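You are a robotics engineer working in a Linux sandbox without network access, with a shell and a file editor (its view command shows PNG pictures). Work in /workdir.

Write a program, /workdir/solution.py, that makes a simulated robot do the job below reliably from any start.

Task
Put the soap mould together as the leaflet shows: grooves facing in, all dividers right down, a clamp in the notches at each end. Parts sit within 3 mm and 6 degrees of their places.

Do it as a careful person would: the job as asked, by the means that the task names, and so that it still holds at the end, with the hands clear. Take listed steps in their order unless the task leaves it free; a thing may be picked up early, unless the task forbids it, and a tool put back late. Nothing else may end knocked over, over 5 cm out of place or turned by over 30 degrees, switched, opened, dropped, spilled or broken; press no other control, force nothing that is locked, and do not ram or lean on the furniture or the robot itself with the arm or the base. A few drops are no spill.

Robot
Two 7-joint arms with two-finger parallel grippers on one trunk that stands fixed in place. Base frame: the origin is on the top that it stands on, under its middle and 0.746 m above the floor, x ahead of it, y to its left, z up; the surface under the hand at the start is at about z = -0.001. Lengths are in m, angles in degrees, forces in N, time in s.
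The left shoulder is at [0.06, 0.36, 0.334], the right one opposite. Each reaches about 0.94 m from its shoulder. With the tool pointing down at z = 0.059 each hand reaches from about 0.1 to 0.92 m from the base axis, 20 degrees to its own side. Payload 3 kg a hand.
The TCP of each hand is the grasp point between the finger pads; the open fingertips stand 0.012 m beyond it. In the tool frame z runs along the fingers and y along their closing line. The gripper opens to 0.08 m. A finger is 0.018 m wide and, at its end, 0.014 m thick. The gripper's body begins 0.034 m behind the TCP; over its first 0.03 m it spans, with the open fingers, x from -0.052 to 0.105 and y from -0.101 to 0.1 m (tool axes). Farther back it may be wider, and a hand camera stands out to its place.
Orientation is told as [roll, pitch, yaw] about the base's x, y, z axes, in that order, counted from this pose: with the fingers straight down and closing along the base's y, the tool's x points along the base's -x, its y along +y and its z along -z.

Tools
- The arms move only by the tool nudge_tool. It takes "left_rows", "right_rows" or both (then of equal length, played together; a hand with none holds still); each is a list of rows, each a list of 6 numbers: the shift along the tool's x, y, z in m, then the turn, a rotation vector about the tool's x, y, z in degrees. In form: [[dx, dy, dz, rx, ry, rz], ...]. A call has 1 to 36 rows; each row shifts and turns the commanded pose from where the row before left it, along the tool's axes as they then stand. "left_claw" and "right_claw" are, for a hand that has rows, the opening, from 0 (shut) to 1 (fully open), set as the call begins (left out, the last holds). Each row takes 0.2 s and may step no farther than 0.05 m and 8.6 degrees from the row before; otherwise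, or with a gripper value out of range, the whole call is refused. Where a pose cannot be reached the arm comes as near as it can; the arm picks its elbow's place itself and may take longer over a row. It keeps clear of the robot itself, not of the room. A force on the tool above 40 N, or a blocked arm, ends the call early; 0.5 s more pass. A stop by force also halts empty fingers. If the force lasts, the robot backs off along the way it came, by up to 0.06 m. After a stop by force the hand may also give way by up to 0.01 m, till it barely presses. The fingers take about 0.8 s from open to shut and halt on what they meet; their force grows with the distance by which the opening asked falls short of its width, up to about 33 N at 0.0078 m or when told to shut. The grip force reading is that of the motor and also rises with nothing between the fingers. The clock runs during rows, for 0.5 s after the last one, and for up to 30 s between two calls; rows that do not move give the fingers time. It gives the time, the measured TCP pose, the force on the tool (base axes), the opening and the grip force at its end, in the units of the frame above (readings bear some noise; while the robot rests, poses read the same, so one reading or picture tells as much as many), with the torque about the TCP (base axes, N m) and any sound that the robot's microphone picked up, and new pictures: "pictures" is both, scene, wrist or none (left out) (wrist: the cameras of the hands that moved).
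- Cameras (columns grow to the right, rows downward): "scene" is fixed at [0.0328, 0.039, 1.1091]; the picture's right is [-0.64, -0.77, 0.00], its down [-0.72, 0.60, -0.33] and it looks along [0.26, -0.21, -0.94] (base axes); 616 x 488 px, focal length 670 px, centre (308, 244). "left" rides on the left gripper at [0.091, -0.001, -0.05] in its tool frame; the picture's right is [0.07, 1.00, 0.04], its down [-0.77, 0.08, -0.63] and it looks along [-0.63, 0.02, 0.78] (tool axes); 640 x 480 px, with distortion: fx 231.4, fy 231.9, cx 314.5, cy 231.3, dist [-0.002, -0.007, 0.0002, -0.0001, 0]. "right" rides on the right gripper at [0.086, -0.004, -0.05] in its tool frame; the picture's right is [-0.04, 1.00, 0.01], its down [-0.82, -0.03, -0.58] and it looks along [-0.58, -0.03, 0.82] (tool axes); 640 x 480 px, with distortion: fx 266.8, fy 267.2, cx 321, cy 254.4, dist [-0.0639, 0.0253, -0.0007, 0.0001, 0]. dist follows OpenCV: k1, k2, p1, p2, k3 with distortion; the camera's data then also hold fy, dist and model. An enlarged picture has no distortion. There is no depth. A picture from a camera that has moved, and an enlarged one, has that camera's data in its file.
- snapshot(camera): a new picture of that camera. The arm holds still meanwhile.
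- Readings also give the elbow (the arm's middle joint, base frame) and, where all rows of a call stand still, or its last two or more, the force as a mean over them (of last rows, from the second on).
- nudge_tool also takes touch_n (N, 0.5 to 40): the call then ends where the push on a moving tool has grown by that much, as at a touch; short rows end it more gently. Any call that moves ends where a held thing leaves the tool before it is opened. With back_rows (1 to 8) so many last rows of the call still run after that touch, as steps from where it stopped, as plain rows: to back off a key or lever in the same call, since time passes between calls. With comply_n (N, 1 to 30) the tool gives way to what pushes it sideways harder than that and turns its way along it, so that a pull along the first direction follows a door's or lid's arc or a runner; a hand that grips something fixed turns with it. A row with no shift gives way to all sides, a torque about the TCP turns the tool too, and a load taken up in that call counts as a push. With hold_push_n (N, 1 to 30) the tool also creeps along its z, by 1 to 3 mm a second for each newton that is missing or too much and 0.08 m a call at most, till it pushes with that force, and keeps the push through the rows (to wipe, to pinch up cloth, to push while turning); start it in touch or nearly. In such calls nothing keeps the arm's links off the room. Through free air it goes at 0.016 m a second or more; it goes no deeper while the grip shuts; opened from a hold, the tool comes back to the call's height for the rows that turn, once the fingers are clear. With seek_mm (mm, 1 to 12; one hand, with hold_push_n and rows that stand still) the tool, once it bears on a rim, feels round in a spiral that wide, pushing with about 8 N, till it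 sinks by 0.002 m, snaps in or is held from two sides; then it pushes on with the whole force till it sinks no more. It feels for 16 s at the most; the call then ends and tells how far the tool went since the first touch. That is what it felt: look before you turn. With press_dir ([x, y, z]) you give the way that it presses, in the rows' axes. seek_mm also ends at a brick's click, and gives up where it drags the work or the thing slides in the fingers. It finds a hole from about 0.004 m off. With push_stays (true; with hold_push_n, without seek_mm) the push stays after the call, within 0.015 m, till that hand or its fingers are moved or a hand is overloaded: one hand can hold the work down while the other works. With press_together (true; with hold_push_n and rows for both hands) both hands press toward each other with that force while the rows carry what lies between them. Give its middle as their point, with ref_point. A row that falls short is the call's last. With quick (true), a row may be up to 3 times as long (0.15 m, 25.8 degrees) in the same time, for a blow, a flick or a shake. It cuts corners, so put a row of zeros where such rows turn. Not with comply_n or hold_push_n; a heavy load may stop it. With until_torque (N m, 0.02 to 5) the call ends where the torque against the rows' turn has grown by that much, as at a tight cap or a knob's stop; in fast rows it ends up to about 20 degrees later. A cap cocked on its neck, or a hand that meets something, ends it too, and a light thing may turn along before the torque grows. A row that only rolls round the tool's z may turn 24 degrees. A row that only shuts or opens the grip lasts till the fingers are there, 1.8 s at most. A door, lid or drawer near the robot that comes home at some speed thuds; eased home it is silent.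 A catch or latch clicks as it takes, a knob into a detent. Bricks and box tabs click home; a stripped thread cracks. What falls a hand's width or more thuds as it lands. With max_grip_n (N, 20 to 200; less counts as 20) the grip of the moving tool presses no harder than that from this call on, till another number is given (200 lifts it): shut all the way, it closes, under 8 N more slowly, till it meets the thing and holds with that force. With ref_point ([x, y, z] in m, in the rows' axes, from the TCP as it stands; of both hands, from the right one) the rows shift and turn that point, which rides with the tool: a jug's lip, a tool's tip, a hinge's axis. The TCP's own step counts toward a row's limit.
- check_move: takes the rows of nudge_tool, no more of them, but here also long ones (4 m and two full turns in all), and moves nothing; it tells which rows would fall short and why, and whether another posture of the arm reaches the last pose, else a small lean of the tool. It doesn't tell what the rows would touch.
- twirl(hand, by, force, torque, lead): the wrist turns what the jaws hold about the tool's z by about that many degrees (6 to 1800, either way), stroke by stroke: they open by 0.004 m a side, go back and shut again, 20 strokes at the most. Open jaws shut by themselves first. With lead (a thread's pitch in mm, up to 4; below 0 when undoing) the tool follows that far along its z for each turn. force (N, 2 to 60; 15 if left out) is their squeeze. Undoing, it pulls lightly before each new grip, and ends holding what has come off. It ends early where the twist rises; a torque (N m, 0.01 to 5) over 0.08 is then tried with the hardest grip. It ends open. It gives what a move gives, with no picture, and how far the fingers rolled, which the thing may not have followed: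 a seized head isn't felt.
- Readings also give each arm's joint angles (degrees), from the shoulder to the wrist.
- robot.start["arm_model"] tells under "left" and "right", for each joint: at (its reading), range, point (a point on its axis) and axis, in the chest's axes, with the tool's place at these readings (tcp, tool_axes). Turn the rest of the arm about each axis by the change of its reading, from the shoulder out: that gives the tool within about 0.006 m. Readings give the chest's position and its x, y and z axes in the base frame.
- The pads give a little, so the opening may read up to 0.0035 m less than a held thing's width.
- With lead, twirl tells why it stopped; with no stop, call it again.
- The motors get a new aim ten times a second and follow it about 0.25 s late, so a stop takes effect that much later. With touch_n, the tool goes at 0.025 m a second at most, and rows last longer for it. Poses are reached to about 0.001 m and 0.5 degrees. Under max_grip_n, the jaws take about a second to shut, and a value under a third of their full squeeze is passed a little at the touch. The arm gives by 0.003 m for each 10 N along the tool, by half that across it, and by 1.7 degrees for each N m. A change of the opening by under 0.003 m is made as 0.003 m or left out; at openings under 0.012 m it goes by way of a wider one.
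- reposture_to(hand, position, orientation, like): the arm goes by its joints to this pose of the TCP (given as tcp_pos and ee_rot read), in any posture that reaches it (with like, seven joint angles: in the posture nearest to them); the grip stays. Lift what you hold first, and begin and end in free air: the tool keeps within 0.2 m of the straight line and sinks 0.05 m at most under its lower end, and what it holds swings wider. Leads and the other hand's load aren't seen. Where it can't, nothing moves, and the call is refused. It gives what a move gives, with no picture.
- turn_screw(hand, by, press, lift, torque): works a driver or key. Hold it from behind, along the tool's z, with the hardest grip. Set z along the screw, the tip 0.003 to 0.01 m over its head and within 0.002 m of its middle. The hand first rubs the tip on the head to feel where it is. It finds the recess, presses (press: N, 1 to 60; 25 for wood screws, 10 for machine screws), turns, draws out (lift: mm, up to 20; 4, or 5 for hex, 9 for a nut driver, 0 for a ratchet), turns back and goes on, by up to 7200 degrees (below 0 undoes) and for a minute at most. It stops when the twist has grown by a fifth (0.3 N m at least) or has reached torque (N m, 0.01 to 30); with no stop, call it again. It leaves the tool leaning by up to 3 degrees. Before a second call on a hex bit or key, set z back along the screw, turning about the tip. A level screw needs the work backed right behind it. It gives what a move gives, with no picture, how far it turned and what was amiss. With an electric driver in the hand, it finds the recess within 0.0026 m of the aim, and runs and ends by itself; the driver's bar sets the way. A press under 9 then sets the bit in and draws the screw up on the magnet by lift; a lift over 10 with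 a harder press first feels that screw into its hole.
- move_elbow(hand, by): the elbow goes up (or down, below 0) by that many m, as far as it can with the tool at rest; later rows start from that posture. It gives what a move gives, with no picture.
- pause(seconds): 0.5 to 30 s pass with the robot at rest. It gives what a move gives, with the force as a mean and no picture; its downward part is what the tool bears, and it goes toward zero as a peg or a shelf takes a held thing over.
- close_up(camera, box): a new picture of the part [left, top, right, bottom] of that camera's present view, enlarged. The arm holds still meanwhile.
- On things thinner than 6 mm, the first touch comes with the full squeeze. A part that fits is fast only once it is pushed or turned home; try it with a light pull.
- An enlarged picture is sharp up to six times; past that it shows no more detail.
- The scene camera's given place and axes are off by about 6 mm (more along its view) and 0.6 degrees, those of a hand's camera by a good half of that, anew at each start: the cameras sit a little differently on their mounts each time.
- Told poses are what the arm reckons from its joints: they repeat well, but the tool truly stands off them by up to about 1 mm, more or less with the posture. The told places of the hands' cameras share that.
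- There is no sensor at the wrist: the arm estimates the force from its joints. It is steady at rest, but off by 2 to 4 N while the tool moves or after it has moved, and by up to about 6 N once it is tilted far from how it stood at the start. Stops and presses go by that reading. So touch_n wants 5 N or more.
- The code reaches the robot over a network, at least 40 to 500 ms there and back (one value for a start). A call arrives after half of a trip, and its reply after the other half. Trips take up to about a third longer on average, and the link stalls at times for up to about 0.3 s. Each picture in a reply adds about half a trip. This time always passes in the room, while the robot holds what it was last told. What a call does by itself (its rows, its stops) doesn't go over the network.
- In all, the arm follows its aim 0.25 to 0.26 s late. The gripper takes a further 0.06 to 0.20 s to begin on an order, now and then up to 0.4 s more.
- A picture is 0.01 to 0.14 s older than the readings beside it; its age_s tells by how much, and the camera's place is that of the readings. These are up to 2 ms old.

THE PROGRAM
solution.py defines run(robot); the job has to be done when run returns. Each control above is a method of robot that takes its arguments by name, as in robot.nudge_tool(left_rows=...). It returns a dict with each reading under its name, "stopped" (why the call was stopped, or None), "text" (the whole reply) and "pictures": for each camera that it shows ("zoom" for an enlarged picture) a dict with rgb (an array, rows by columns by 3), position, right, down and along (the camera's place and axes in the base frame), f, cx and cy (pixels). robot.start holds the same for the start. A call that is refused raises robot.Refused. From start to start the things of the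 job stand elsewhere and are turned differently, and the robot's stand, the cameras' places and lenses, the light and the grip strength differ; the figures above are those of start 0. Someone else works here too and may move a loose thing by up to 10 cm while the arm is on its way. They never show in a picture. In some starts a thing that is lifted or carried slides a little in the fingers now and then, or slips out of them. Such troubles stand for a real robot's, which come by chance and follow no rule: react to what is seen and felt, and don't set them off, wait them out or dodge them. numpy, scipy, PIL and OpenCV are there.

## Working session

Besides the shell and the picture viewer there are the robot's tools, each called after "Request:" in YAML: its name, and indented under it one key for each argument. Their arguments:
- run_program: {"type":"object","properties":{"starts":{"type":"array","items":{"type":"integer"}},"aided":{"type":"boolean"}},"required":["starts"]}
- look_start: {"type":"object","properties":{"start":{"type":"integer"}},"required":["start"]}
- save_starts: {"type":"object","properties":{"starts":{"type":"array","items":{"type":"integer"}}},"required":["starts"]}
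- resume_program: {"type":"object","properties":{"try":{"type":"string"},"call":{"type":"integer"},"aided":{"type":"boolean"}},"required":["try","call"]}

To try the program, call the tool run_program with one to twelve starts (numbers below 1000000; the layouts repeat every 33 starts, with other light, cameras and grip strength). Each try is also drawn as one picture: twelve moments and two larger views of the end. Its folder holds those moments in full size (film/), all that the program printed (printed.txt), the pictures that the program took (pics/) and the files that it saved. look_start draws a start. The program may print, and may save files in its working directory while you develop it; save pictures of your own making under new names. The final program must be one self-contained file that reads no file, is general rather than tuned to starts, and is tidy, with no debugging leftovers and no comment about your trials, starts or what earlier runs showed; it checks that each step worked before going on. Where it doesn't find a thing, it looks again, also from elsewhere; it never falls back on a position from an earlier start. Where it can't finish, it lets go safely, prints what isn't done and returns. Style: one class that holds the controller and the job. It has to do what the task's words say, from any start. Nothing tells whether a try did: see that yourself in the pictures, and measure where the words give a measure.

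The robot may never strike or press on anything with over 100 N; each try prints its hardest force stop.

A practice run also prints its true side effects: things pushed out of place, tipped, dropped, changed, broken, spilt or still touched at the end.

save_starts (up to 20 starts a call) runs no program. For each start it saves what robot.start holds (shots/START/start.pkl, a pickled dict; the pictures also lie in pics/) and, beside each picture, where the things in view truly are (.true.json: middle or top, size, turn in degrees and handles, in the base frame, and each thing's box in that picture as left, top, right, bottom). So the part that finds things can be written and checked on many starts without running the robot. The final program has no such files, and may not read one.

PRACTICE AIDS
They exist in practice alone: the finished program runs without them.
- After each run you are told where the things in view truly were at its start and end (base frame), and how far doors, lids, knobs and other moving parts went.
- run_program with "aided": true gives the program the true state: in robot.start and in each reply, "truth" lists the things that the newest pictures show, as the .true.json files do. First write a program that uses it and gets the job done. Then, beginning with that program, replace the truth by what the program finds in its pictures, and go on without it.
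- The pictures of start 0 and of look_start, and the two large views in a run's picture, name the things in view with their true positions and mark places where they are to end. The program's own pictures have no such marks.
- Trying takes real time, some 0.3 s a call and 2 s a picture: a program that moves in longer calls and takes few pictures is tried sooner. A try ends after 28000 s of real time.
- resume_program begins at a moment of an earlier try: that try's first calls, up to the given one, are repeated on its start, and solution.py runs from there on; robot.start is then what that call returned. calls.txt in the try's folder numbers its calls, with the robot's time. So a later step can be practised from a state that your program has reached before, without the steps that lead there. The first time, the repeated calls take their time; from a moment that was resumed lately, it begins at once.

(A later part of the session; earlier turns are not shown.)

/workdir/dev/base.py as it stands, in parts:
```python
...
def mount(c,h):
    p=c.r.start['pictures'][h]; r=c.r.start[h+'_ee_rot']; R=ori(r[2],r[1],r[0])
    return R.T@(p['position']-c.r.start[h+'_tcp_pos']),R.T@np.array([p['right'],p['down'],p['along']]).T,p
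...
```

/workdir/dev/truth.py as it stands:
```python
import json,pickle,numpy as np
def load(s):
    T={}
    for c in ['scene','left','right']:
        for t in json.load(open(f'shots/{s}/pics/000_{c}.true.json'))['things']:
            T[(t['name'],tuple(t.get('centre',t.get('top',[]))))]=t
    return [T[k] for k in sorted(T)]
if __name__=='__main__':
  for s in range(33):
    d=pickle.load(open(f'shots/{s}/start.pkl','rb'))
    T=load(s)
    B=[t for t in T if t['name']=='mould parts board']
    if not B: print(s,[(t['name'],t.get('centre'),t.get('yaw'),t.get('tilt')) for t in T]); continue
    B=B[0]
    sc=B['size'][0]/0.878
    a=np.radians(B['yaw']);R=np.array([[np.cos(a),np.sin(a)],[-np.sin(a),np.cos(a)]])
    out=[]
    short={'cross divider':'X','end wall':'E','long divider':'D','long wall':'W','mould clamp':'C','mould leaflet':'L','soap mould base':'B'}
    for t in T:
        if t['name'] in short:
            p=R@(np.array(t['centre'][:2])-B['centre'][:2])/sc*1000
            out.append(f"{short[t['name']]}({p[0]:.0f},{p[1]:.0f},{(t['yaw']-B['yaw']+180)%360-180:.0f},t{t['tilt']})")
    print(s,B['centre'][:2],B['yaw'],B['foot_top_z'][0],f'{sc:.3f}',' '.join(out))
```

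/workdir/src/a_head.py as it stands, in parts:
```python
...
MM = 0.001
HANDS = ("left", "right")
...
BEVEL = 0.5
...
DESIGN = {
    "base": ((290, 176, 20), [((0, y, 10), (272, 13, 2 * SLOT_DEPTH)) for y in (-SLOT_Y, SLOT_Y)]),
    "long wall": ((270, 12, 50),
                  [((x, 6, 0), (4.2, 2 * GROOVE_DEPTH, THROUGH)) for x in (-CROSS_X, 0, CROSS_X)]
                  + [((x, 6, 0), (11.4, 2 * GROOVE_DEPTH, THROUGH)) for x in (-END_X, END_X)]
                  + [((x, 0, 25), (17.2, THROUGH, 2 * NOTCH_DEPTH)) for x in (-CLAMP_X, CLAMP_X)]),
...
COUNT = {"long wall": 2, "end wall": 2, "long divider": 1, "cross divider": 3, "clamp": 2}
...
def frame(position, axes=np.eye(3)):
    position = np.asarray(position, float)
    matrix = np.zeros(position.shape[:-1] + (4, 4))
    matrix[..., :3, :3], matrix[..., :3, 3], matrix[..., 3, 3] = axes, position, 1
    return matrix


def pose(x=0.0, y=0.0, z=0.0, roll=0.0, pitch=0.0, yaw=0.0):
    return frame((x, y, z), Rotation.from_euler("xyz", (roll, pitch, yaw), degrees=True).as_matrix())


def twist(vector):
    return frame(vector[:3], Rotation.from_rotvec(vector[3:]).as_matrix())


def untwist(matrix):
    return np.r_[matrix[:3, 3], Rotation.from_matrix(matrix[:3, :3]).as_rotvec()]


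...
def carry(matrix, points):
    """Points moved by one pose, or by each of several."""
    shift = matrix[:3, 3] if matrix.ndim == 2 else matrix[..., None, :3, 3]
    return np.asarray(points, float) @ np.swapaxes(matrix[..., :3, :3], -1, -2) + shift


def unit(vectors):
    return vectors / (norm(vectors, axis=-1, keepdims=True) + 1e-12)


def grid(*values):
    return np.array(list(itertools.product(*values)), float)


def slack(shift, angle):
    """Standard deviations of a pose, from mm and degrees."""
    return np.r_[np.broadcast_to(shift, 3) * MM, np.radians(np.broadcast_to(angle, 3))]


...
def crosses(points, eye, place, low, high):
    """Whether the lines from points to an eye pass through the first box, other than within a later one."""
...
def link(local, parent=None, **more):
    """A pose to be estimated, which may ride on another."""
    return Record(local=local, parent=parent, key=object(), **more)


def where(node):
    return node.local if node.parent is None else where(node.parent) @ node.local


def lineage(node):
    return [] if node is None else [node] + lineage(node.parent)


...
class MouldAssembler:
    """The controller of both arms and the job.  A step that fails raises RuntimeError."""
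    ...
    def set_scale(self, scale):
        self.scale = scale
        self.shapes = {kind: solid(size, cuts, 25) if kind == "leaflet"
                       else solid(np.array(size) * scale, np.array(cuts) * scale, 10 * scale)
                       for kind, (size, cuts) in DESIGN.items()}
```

View /workdir/dev/a.png

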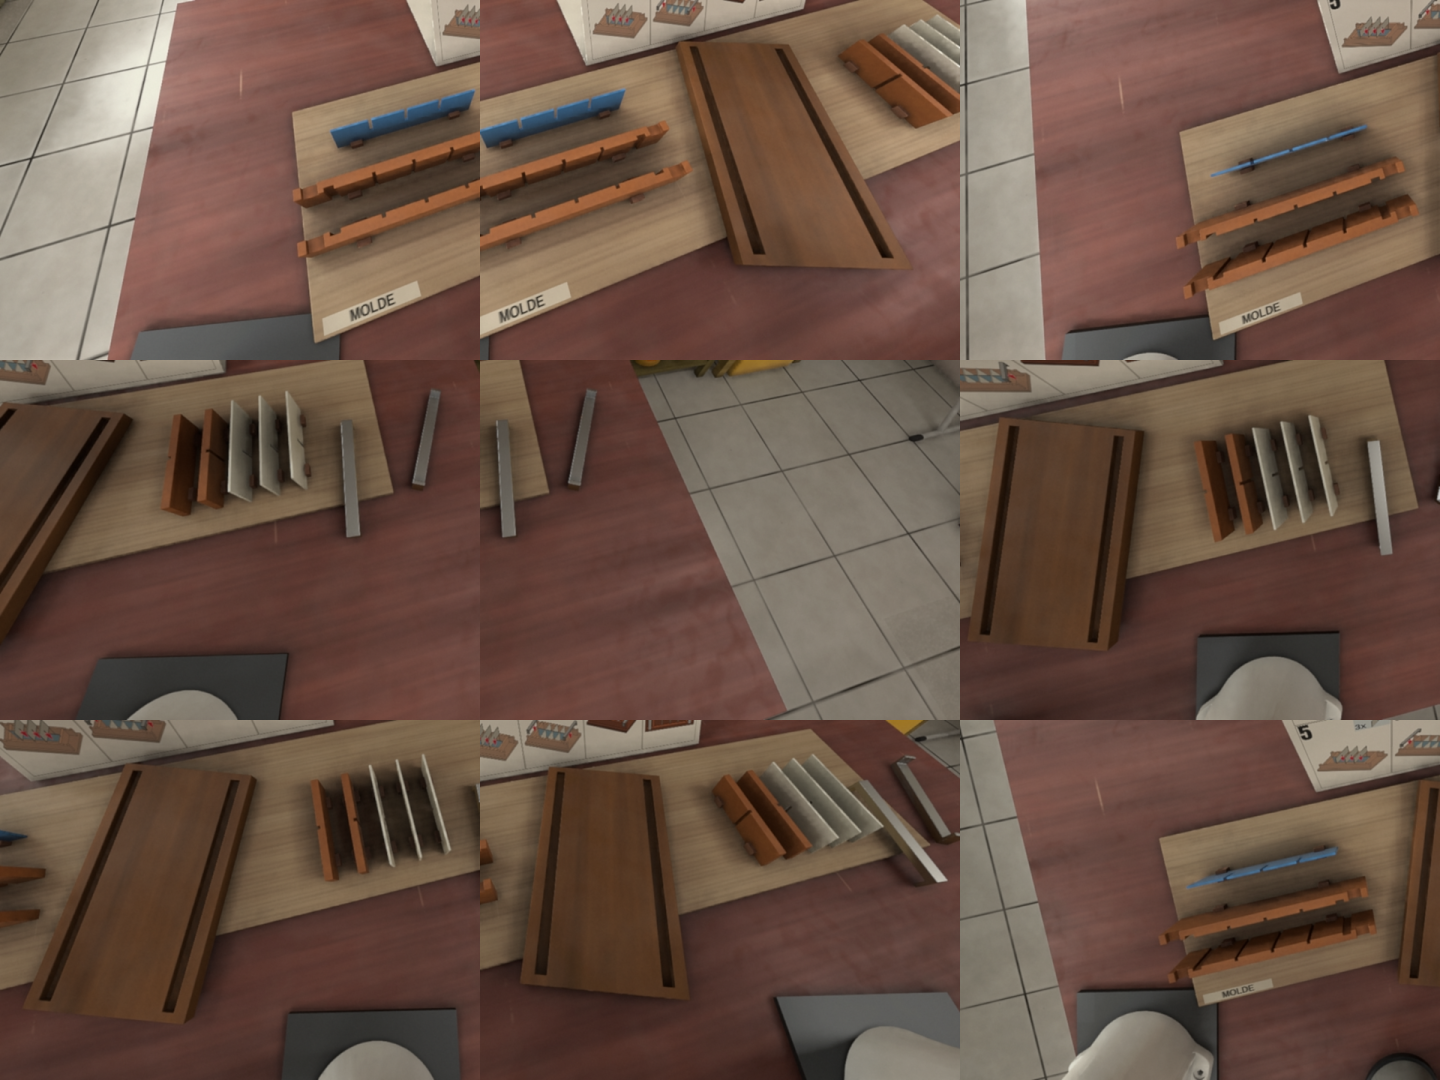

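```bash
cd /workdir; cat > src/d_fit.py <<'EOF'
    # ---------------------------------------------------------------- fitting things to pictures

    def camera(self, picture):
        return where(picture.tool) @ self.mount[picture.hand].local

    def project(self, picture, points):
        """Pixels and depths of points, and which of them lie in the picture."""
        local = carry(inv(self.camera(picture)), points)
        pixels = local[..., :2] / np.maximum(local[..., 2:], 1e-3) * picture.focal + picture.centre
        inside = ((pixels > 3) & (pixels < np.array(picture.rgb.shape[1::-1]) - 4)).all(-1) & (local[..., 2] > 0.02)
        return pixels, local[..., 2], inside

    def hidden(self, points, eye, hands, things):
        """Which points are behind a thing or a hand, seen from the eye."""
        covered = np.zeros(len(points), bool)
        for thing in things:
            shape = self.shapes[thing.kind]
            covered |= crosses(points, eye, where(thing), shape.low, shape.high)
        for tool, opening in hands:
            inner = opening / MM / 2
            boxes = [((-24, -104, -140), (24, 104, -35)), ((-55, -55, -290), (55, 55, -110))]
            for near, far, back, front in ((0, 16, -12, 11), (0, 23, -26, -12), (6, 28, -40, -26)):
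                boxes += [((-11, inner + near, back), (11, inner + far, front)),
                          ((-11, -inner - far, back), (11, -inner - near, front))]
            for low, high in np.array(boxes) * MM:
                covered |= crosses(points, eye, tool, low[None], high[None])
        return covered

    def trace(self, picture, thing, columns, covariance):
        """For each visible piece of a thing's edges: how it moves with the unknowns, and the picture's edges near it."""
        shape, place, camera = self.shapes[thing.kind], where(thing), self.camera(picture)
        sight = carry(inv(place), camera[:3, 3]) - shape.middle
        a, b = (sight * shape.face1).sum(1), (sight * shape.face2).sum(1)
        outline = (a > 0) != (b > 0)
        bulge = unit(np.where(outline[:, None], abs(b)[:, None] * shape.face1 + abs(a)[:, None] * shape.face2,
                              shape.face1 + shape.face2))
        outward = shape.face1 + shape.face2
        middle = shape.middle + np.where(shape.convex, BEVEL, -BEVEL)[:, None] * MM * (bulge - outward)
        ends, depth, inside = self.project(picture, carry(place, [middle - shape.arm, middle + shape.arm]))
        seen = np.flatnonzero(inside.all(0) & (norm(ends[1] - ends[0], axis=1) > 2) & (depth[0] < 0.6)
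                              & np.where(shape.convex, (a > 0) | (b > 0), (a > 0) & (b > 0)))
        if len(seen):
            probes = np.vstack([(shape.middle + 0.0002 * outward + end * shape.arm)[seen] for end in (-0.8, 0.8)])
            others = [other for other in self.things if other is not thing]
            covered = self.hidden(carry(place, probes), camera[:3, 3], picture.hands, others + [thing])
            seen = seen[~covered.reshape(2, -1).any(0)]
        if not len(seen):
            return None
        ends, pixel = ends[:, seen], depth[:, seen].mean(0) / picture.focal
        normal = unit(ends[1] - ends[0]) @ [[0, 1], [-1, 0]]
        points = carry(place, middle[seen])
        slope = np.c_[normal, -(normal * (ends.mean(0) - picture.centre)).sum(1) / picture.focal]
        pixel = pixel / norm(slope, axis=1)
        across = unit(slope) @ camera[:3, :3].T
        rows = np.zeros((len(seen), len(covariance)))
        rows[:, 0] = (across * (points - place[:3, 3])).sum(1)
        movers = [(node, where(node), 1) for node in lineage(thing)]
        for node, axes, sign in movers + [(picture.tool, where(picture.tool), -1), (self.mount[picture.hand], camera, -1)]:
            if node.key in columns:
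                lever = np.cross(points - axes[:3, 3], across)
                rows[:, columns[node.key]] += sign * np.c_[across @ axes[:3, :3], lever @ axes[:3, :3]]

        doubt = np.sqrt(abs((rows @ covariance * rows).sum(1)))
        span = np.minimum((3 * doubt + 0.001) / pixel + 3, 120)
        steps = np.arange(-int(span.max()), int(span.max()) + 1)
        lattice = np.linspace(ends[0], ends[1], 10, axis=1)[:, :, None] + normal[:, None, None] * steps[:, None]
        profile = cv2.remap(picture.rgb, lattice.reshape(-1, len(steps), 2).astype(np.float32), None, cv2.INTER_LINEAR,
                            borderMode=cv2.BORDER_REPLICATE).reshape(len(seen), 10, len(steps), 3).mean(1)
        change = norm(gaussian_filter1d(profile, 1.0, axis=1, order=1), axis=2)
        left, mid, right = change[:, :-2], change[:, 1:-1], change[:, 2:]
        contrast = mid / (profile[:, 1:-1].mean(2) + 25) * (mid >= left) * (mid > right) * (abs(steps[1:-1]) < span[:, None])
        offset = steps[1:-1] + np.clip(0.5 * (left - right) / (left - 2 * mid + right - 1e-9), -1, 1)
        best = np.argsort(-contrast, axis=1)[:, :5]
        contrast = np.take_along_axis(contrast, best, 1)
        sharp = outline[seen] & ((outward[seen] @ place[2, :3] > -0.5) | (thing in self.held.values()))
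        return Record(rows=rows, peaks=np.take_along_axis(offset, best, 1) * pixel[:, None], piece=seen,
                      strength=contrast ** 2 / (contrast ** 2 + 0.06 ** 2), weight=np.where(sharp, 1, 0.5),
                      blur=np.hypot(0.6 * pixel, np.where(sharp, 0.2, 0.4) * MM))

    @staticmethod
    def pool(traces):
        traces = [vars(trace) for trace in traces if trace]
        return Record(**{key: np.concatenate([trace[key] for trace in traces]) for key in traces[0]}) if traces else None

    @staticmethod
    def agreement(trace, shift, widen=1.0):
        """How well each edge found agrees with its piece, when that is shifted across the line of sight."""
        return trace.strength * np.exp(-0.5 * ((trace.peaks - shift[..., None]) / (widen * trace.blur[:, None])) ** 2)

    def settle(self, trace, rows, step, prior):
        """Robust least squares from a first guess, for unknowns of unit variance about the prior."""
        for widen in (2.5, 2, 1.5, 1.5, 1, 1):
            agreement = self.agreement(trace, rows @ step, widen)
            best = agreement.max(1)
            peaks = np.take_along_axis(trace.peaks, agreement.argmax(1)[:, None], 1)[:, 0]
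            weighted = rows.T * (best / (best + 0.3) / trace.blur ** 2)
            information = weighted @ rows + np.eye(len(step))
            step = np.linalg.solve(information, weighted @ peaks + prior)
        score = trace.weight @ self.agreement(trace, rows @ step).max(1) - 0.5 * ((step - prior) ** 2).sum()
        return score, step, information

    def match(self, trace, rows, count=160):
        """The step of the unknowns that fits most edges, from chains of edges paired at random."""
        sizes, basis = np.linalg.eigh(rows.T @ rows)
        basis = basis[:, ::-1][:, :int(np.clip((sizes > (1.5 * MM) ** 2).sum(), 3, 14))]
        reduced, each = rows @ basis, np.arange(count)
        steps, spread = np.zeros((count, basis.shape[1])), np.tile(np.eye(basis.shape[1]), (count, 1, 1))
        appeal = trace.weight * trace.strength[:, 0] + 1e-6
        for _ in range(basis.shape[1] + 10):
            picks = self.random.choice(len(rows), (count, 5), p=appeal / appeal.sum())
            pulls = reduced[picks] @ spread
            doubts = (pulls * reduced[picks]).sum(2)
            chosen = (doubts * self.random.random(doubts.shape)).argmax(1)
            pick, pull = picks[each, chosen], pulls[each, chosen]
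            variance = doubts[each, chosen] + trace.blur[pick] ** 2
            miss = trace.peaks[pick] - (reduced[pick] * steps).sum(1)[:, None]
            odds = trace.strength[pick] * np.exp(-0.5 * miss ** 2 / variance[:, None]) / self.random.exponential(size=miss.shape)
            gain = pull * ((odds.max(1) > 0.05) / variance)[:, None]
            steps += gain * miss[each, odds.argmax(1)][:, None]
            spread -= gain[:, :, None] * pull[:, None]
        scores = self.agreement(trace, steps @ reduced.T, 2).max(2) @ trace.weight - 0.5 * (steps ** 2).sum(1)
        zero = np.zeros(rows.shape[1])
        guesses = [zero] + [basis @ steps[i] for i in np.argsort(-scores)[:4]]
        return max((self.settle(trace, rows, guess, zero) for guess in guesses), key=lambda result: result[0])

    def fit(self, pictures, things, calibrate=False, cameras=True):
        """Moves things (and the cameras) to where their edges fit the pictures, and notes how well they do."""
        nodes = [node for thing in things for node in lineage(thing)]
        nodes += [picture.tool for picture in pictures] * cameras + list(self.mount.values()) * calibrate
        nodes = list({node.key: node for node in nodes}.values())
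        columns = {node.key: slice(1 + 6 * i, 7 + 6 * i) for i, node in enumerate(nodes)}
        prior = np.concatenate([[0.015 if calibrate else 1e-7]] + [node.slack for node in nodes])
        covariance, total = np.diag(prior ** 2), np.zeros(len(prior))

        def advance(step):
            total[:] += step
            for node in nodes:
                node.local = node.local @ twist(step[columns[node.key]])
            if calibrate:
                self.set_scale(self.scale * (1 + step[0]))

        def judge(thing, trace, step):
            thing.pieces, thing.weights = trace.piece, trace.weight
            thing.support = self.agreement(trace, trace.rows @ step, 1.3).max(1)
            thing.seen = trace.weight.sum()
            thing.quality = trace.weight @ thing.support / thing.seen

        for thing in things:
            thing.seen = thing.quality = 0
            trace = self.pool(self.trace(picture, thing, columns, covariance) for picture in pictures)
            if trace:
                root = np.linalg.cholesky(covariance)
                _, step, information = self.match(trace, trace.rows @ root)
                judge(thing, trace, root @ step)
                if thing.quality > 0.2:
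                    advance(root @ step)
                    covariance = root @ inv(information) @ root.T
        for _ in range(2):
            traces = [(thing, self.pool(self.trace(picture, thing, columns, covariance) for picture in pictures))
                      for thing in things if thing.quality > 0.2]
            joint = self.pool(trace for _, trace in traces)
            if joint:
                _, step, information = self.settle(joint, joint.rows * prior, 0 * prior, -total / prior)
                for thing, trace in traces:
                    if trace:
                        judge(thing, trace, step * prior)
                advance(step * prior)
                covariance = inv(information) * np.outer(prior, prior)

    # ---------------------------------------------------------------- finding things

    def lines(self, pictures, tolerance):
        """Straight edges in space (pairs of end points) that pictures from three places or more agree on."""
        detector = cv2.createLineSegmentDetector(quant=1.5)
        rays, eyes = [], []
        for picture in pictures:
            light = np.log(picture.rgb.astype(np.float32) + 20)
            tint = cv2.GaussianBlur(light[..., 0] - light[..., 2], (0, 0), 0.8)
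            for channel in (90 * light.mean(2) - 270, 90 * tint + 110):
                found = detector.detect(channel.clip(0, 255).astype(np.uint8))[0]
                ends = np.zeros((0, 2, 2)) if found is None else found.reshape(-1, 2, 2)
                length = norm(ends[:, 1] - ends[:, 0], axis=1)
                ends = ends[np.argsort(-length)[:min(120, (length > 25).sum())]]
                camera = self.camera(picture)
                rays.append(np.dstack([(ends - picture.centre) / picture.focal, np.ones((len(ends), 2))]) @ camera[:3, :3].T)
                eyes.append(np.tile(camera[:3, 3], (len(ends), 1)))
        rays, eyes = unit(np.vstack(rays)), np.vstack(eyes)
        station = np.unique(eyes.round(3), axis=0, return_inverse=True)[1].ravel()
        planes, heading = unit(np.cross(rays[:, 0], rays[:, 1])), unit(rays[:, 1] - rays[:, 0])
        half = (rays[:, 1] * heading).sum(1)
        lines, votes = [], []
        for ray, eye, plane in zip(rays, eyes, planes):
            depth = ((eyes - eye) * planes).sum(1)[:, None] / (planes @ ray.T + 1e-12)
            height = eye[2] + depth * ray[:, 2]
            mates = np.flatnonzero(((depth > 0.08) & (depth < 0.7) & (height > -0.02) & (height < 0.28)).all(1)
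                                   & (abs(planes @ plane) < 0.992))
            bearing = (unit(eye + depth[mates, :, None] * ray - eyes[mates, None]) * heading[mates, None]).sum(2)
            low, high = bearing.min(1), bearing.max(1)
            shared = (np.minimum(high, half[mates]) - np.maximum(low, -half[mates])) / np.maximum(high - low, 2 * half[mates])
            mates, shared = mates[shared > 0.4], shared[shared > 0.4]
            if len(mates) > 1:
                ends = eye + depth[mates, :, None] * ray
                miss = abs(ends @ planes[mates].T - (eyes * planes).sum(1)[mates]).max(1)
                backing = shared * np.maximum(0, 1 - (miss / tolerance) ** 2)
                count = sum(backing[:, station[mates] == each].max(1) for each in np.unique(station[mates]))
                if count.max() > 1.4:
                    lines.append(ends[count.argmax()])
                    votes.append(count.max())
        lines = np.reshape(lines, (-1, 2, 3))[np.argsort(votes)[::-1]]
        same = np.minimum(*[norm(lines[:, None] - order, axis=-1).max(2) for order in (lines, lines[:, ::-1])]) < 0.0025
        return lines[~np.tril(same, -1).any(1)]

    def guesses(self, kind, lines, upright, tolerance):
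        """Poses of a thing that lay one of its long edges on a line, the best supported first."""
        shape = self.shapes[kind]
        half = shape.half
        length = norm(lines[:, 1] - lines[:, 0], axis=1)
        heading = unit(lines[:, 1] - lines[:, 0])
        seeds = (length > min(0.5 * half[0], 0.05)) & (length < 2.1 * half[0])
        seeds = np.flatnonzero(seeds & (abs(heading[:, 2]) < (0.1 if upright else 0.95)))[:250]
        if not len(seeds):
            return np.zeros((0, 4, 4))
        cloud = np.vstack([np.linspace(np.r_[line[0], way], np.r_[line[1], way], int(2 * size / tolerance) + 2)
                           for line, way, size in zip(lines, 6 * tolerance * heading, length)])
        tree = cKDTree(np.r_[cloud, cloud * [1, 1, 1, -1, -1, -1]])
        rolls = {"leaflet": (-30, 30), "long divider": range(-12, 13, 4), "cross divider": range(-12, 13, 4),
                 "clamp": (0, 180)}.get(kind, (0,)) if upright else range(0, 360, 6)
        side = unit(np.cross([0, 0, 1], heading[seeds]))
        axes = np.stack([heading[seeds], side, np.cross(heading[seeds], side)], 2)
        places = np.vstack([frame(lines[seeds, int(corner[0] > 0)], axes) @ pose(roll=roll) @ frame(-corner * half)
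                            for roll in rolls for corner in grid((-1, 1), (-1, 1), (-1, 1))])
        foot = places[:, 2, 3] - abs(places[:, 2, :3]) @ half - self.table
        places = places[(foot > -0.004 - 2 * tolerance) & (foot < (0.025 if upright else 0.1))]
        some = np.flatnonzero(shape.convex)
        some = self.random.permutation(some)[:60]
        score = np.zeros(len(places))
        for first in range(0, len(places), 4000):
            batch = places[first:first + 4000]
            ways = unit(shape.arm[some]) @ np.swapaxes(batch[:, :3, :3], 1, 2) * 6 * tolerance
            miss = tree.query(np.dstack([carry(batch, shape.middle[some]), ways]), distance_upper_bound=tolerance)[0]
            score[first:first + 4000] = (1 - np.minimum(miss / tolerance, 1) ** 2).mean(1)
        places = places[np.argsort(-score)[:min(400, (score > 0.08).sum())]]
        extent = abs(places[:, :3, :3]) @ half
        same = norm(places[:, None, :3, 3] - places[:, :3, 3], axis=2) + norm(extent[:, None] - extent, axis=2) < 0.007
        return places[~np.tril(same, -1).any(1)]

    def tint(self, pictures, thing):
        """How much more red than blue the visible faces of a thing are, from -1 to 1."""
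        half, place = self.shapes[thing.kind].half, where(thing)
        spots = np.r_[grid(np.linspace(-0.62, 0.62, 6), (-1, 1), (0.5, 0.8)), grid(np.linspace(-0.62, 0.62, 6), [0], [1])]
        spots = carry(place, spots * (half + 0.0003))
        colours = [np.zeros((0, 3))]
        for picture in pictures:
            pixels, _, inside = self.project(picture, spots)
            if inside.any():
                inside &= ~self.hidden(spots, self.camera(picture)[:3, 3], picture.hands, self.things + [thing])
                colours.append(picture.rgb[tuple(pixels[inside].round().astype(int).T[::-1])])
        red, _, blue = np.vstack(colours).T
        return np.median((red - blue) / (red + blue + 1)) if len(red) else np.nan

EOF
cat > dev/off.py <<'EOF'
import sys,pickle,glob,time
sys.path.insert(0,'dev')
from truth import load
exec(''.join(open(f).read() for f in sorted(glob.glob('src/[a-x]_*.py'))))
np.set_printoptions(precision=2,suppress=True,linewidth=170)
NAME={'soap mould base':'base','mould clamp':'clamp','mould leaflet':'leaflet'}
def truths(T):
    out=[]
    for t in T:
        k=NAME.get(t['name'],t['name'])
        if k in DESIGN:
            P=pose(*t['centre'],yaw=t['yaw']+90*(k=='clamp'),roll=180*(t['tilt']>170))
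            if k=='leaflet': P=P@pose(0,-0.02,0.002,roll=-30)
            out.append((k,P))
    return out
def terr(k,P,TT):
    c=[Q for kk,Q in TT if kk==k]
    if not c: return 'none'
    Q=min(c,key=lambda Q:norm(Q[:3,3]-P[:3,3]));v=untwist(inv(Q)@P)
    return f'{(v[:3]*1e3).round(1)} {np.degrees(v[3:]).round(1)}'
def survey(d):
    D=pickle.load(open(d+'/survey.pkl','rb'))
    m=MouldAssembler(Record(start=D['start']))
    tools={};P=[]
    for p in D['P']:
        told=p.pop('told');t=tools.setdefault(told.tobytes(),link(told.copy(),told=told,slack=m.tool['left'].slack))
        P.append(Record(tool=t,**p))
    return m,P,truths(load(int(d.split('start')[-1])%33))
def overlay(m,p,things,k=1):
    im=cv2.resize(p.rgb,None,fx=k,fy=k,interpolation=cv2.INTER_CUBIC)
    for t in things:
        tr=m.trace(p,t,{},np.zeros((1,1)))
        if not tr: continue
        sh=m.shapes[t.kind];ag=m.agreement(tr,0*tr.blur,1.3).max(1)
        e=m.project(p,carry(where(t),[sh.middle-sh.arm*.5,sh.middle+sh.arm*.5]))[0][:,tr.piece]
        for a,b,g in zip(*((e+.5)*k-.5),ag): cv2.line(im,np.int32(a*16),np.int32(b*16),(255*(1-g),255*g,0),1,cv2.LINE_AA,4)
    return im[::-1,::-1]
def sheet(ims,cols,name='dev/a.png'):
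    ims=list(ims)+[ims[0]*0]*(-len(ims)%cols)
    cv2.imwrite(name,np.vstack([np.hstack(ims[i:i+cols]) for i in range(0,len(ims),cols)])[...,::-1])
def plotlines(L,name='dev/b.png'):
    im=np.zeros((600,1500,3),np.uint8)
    for l in L:
        c=cv2.applyColorMap(np.uint8([[np.clip((l[:,2].mean()+.01)/.09*255,0,255)]]),cv2.COLORMAP_JET)[0,0]
        a,b=np.int32(np.c_[750-l[:,1]*1e3,700-l[:,0]*1e3]*16);cv2.line(im,a,b,c.tolist(),1,cv2.LINE_AA,4)
    cv2.imwrite(name,im)
EOF
cat > dev/t3.py <<'EOF'
exec(open('dev/off.py').read())
m,P,TT=survey(sys.argv[1])
m.table=-0.004
t=time.time();L=m.lines(P[:16],0.003);print(len(L),time.time()-t)
for kind in('base','leaflet'):
    G=m.guesses(kind,L,True,0.008);print(kind,len(G),time.time()-t)
    for g in G[:4]: print(terr(kind,g,TT))
G=m.guesses('base',L,True,0.008)
b=link(G[0],kind='base',slack=slack(5,1));m.things=[b]
for i in range(2):
    m.fit(P,[b],True);print(b.quality,b.seen,m.scale,terr('base',b.local,TT),time.time()-t)
    for h in HANDS: print(untwist(inv(m.told_mount[h])@m.mount[h].local)*1e3)
L=m.lines(P,0.0015);print(len(L),time.time()-t);plotlines(L)
for kind in COUNT:
    G=m.guesses(kind,L,True,0.003);print(kind,len(G),time.time()-t)
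    for g in G[:7]:
        th=link(g,kind=kind,slack=slack((4,2,2),(3,1,1)));m.fit(P,[th],cameras=False)
        print('  ',terr(kind,g,TT),'->',terr(kind,th.local,TT),round(th.quality,2),th.seen,round(m.tint(P,th),2))
print(time.time()-t)
EOF
python dev/t3.py runs/012_start5
```

```text
719 1.4163694381713867
base 201 1.5041766166687012
[-2.3  0.7 -0.3] [ 0.  -0.8  0.3]
[16.9 -0.2  0.8] [ 0.  -0.6  0.1]
[-22.2  -0.2   0.7] [   0.3    0.  -179.9]
[-16.    2.1   0.9] [  0.1  -0.  179.6]
leaflet 108 1.5758063793182373
[ 0.9  1.1 -3.6] [  0.5  -0.  179.8]
[12.1  2.1 -5.1] [  0.5  -0.  179.8]
[-696.   -42.5  -33.9] [ -0.1 -44.8  77.7]
[-696.   -35.   -29.2] [  0.  -44.9  77.6]
0.6815885080935867 3804.5 0.9614116271708679 [-0.1 -0.9 -0.1] [   1.     0.2 -179.9] 2.323373317718506
[-1.33  0.71  1.34  1.35 -1.47  2.01]
[ 1.42 -0.06  0.85 -2.8   0.31 -0.72]
0.6819745495154506 3804.5 0.9613046255412653 [-0.2 -0.8 -0.3] [   1.     0.3 -180. ] 2.9802138805389404
[-1.56  1.02  1.47  1.78 -0.99  2.98]
[ 1.35 -0.32  0.92 -2.92  0.49 -0.23]
1679 7.920915126800537
long wall 113 11.36638617515564
   [25.4  0.1 -0.6] [ 0.   0.2 -0.5] -> [21.7  0.  -0.4] [ 0.1 -0.1 -0.6] 0.38 1568.5 0.44
   [28.3 -0.5 -1. ] [ -0.1   0.  179.6] -> [31.6 -0.4 -0.5] [  0.3   0.6 179.5] 0.34 1591.0 0.46
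   [-26.1   0.3   0. ] [ 0.   0.2 -0.5] -> [-32.5   0.6  -0.6] [ 0.1 -0.3 -0.5] 0.34 1702.5 0.44
   [-41.6   0.4   0. ] [ 0.   0.1 -0.5] -> [-46.2   0.7  -0.7] [ 0.1 -0.2 -0.5] 0.42 1725.0 0.44
   [45.1 -0.2 -0.7] [-0.  -0.1 -0.6] -> [44.2 -0.2 -0.5] [ 0.1 -0.1 -0.7] 0.44 1509.0 0.44
   [-69.1   0.9  -0.8] [-0.  -0.1 -0.6] -> [-75.9   0.9  -0.6] [ 0.1  0.  -0.4] 0.31 1726.5 0.43
   [-25.5  -0.1  -1.1] [-0.  -0.1 -0.5] -> [-29.8   0.2  -0.4] [-0.3  0.1 -0.5] 0.31 1783.5 0.46
end wall 142 12.987492322921753
   [-1.8 -1.6 -1.2] [ 0.   0.  -0.4] -> [-1.1 -1.2 -1. ] [ 0.1  0.  -0.3] 0.67 715.5 0.53
   [-2.6  8.1 -1.4] [  0.   -0.  179.9] -> [-1.  -1.1 -0.9] [  0.   -0.5 179.7] 0.59 664.5 0.53
   [ 0.9  1.4 -1.1] [  0.   -0.  179.7] -> [ 0.7  0.9 -1. ] [ -0.1  -0.7 179.7] 0.54 693.5 0.49
   [-16.7  -1.4  -1.1] [ 0.   0.1 -0.4] -> [-1.1 -1.2 -1. ] [ 0.2  0.  -0.3] 0.67 714.5 0.53
   [20.7 -1.5 -1.1] [-0.  -0.  -0.3] -> [29.6 -1.2 -0.9] [ 0.7  0.1 -0.4] 0.32 724.0 0.51
   [ 89.3 434.7  -3.3] [-0.1  0.1 89.5] -> [ 88.6 435.4  -1. ] [ 1.8  2.2 89.3] 0.33 730.5 -0.16
   [60.2 -1.5 -1.5] [  0.   -0.  179.9] -> [63.5 -1.2 -0.9] [ -0.   -1.2 180. ] 0.32 666.5 0.39
long divider 46 14.205678701400757
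   [ 2.5 -0.5 -0.7] [-4.   0.9 -0.1] -> [ 1.9  0.  -0.5] [-3.8  0.1 -0.5] 0.64 1056.5 -0.28
   [50.  -1.6 -2.7] [  0.2   6.3 179.4] -> [47.3 -0.3 -0.6] [  0.2   5.8 179.4] 0.44 1107.0 -0.24
   [  3.5 -50.1  -2. ] [ -0.1   0.  179.5] -> [ -3.5 -48.9  -1.7] [  0.6   5.1 179.4] 0.32 1083.0 0.39
   [ -5.3 -50.   -2. ] [ -0.1   0.  179.5] -> [-16.7 -48.7  -1.2] [  1.4   4.6 179.3] 0.32 1063.5 0.39
   [-12.4  -0.8  -2.7] [  0.9   6.3 179.5] -> [ 1.9  0.  -0.5] [  0.1   5.9 179.4] 0.64 1056.5 -0.28
   [35.1 -1.1 -2.8] [  0.9   6.3 179.5] -> [47.3 -0.3 -0.6] [  0.3   5.8 179.4] 0.44 1107.0 -0.24
   [-35.7  -0.6  -2.1] [  0.9   6.3 179.5] -> [-43.4   0.3  -0.6] [ -0.3   5.9 179.5] 0.48 1007.0 -0.26
cross divider 42 15.711793899536133
   [ 87.2 569.8  -0.5] [ -3.    3.3 -90.4] -> [ 87.3 569.1  -0.5] [ -3.    2.9 -90.4] 0.54 654.5 -0.28
   [ 86.4 509.1  -1.2] [ -2.5   3.8 -90.1] -> [ 86.8 509.8  -0.5] [ -2.7   3.1 -90.5] 0.56 699.5 -0.27
   [ 86.6 559.3  -0.8] [ -3.3   3.  -90.3] -> [ 87.3 569.2  -0.5] [ -3.    2.9 -90.4] 0.54 654.5 -0.28
   [ 86.9 519.7  -0.8] [ -2.9   3.3 -90.3] -> [ 86.8 509.8  -0.5] [ -2.7   3.  -90.5] 0.56 699.5 -0.27
   [ 86.1 536.   -2.5] [ 3.6  2.7 89.6] -> [ 87.  538.3  -0.4] [ 2.9  3.  89.5] 0.51 671.0 -0.28
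   [ 86.2 547.2  -2.4] [ 3.6  2.7 89.6] -> [ 87.  540.5  -0.4] [ 2.9  3.  89.5] 0.51 666.5 -0.28
   [ 87.4 604.6  -0.4] [ -2.9   3.3 -90.3] -> [ 87.4 603.6  -0.8] [ -3.6   2.5 -90.3] 0.4 628.5 -0.25
clamp 126 16.69565463066101
   [ -51.5 -324.8   -6. ] [  1.1  -0.1 167.2] -> [ -53.9 -325.3   -4.4] [  1.6   4.2 167.2] 0.6 538.5 0.45
   [ -63.5 -322.1   -5.9] [  1.1  -0.1 167.2] -> [ -53.9 -325.2   -4.3] [  1.6   3.6 167.2] 0.6 528.5 0.45
   [ -86.  -476.3   -3.9] [  0.1   0.7 -13. ] -> [ -94.9 -474.9   -3.5] [  3.1   0.4 -13. ] 0.42 673.0 0.44
   [ -43.7 -326.5   -4.3] [  0.1   0.9 -13. ] -> [ -53.9 -325.3   -4.3] [ -2.8   1.1 -12.7] 0.61 518.5 0.45
   [  69.4 -353.3   -5.4] [  1.5  -0.2 166.5] -> [  69.6 -354.9   -6.2] [  1.8  11.9 166.2] 0.56 421.0 0.45
   [ 1.5  1.1 -1.9] [-0.   4.2  0. ] -> [ 0.7  1.9 -1.7] [ 1.6  3.9 -0.3] 0.6 528.5 0.19
   [  69.8 -353.4   21.5] [ -21.  -177.8   -0.2] -> [  71.3 -353.6   22.5] [ -20.2 -178.1    1.6] 0.2 807.5 0.38
17.47262740135193
```

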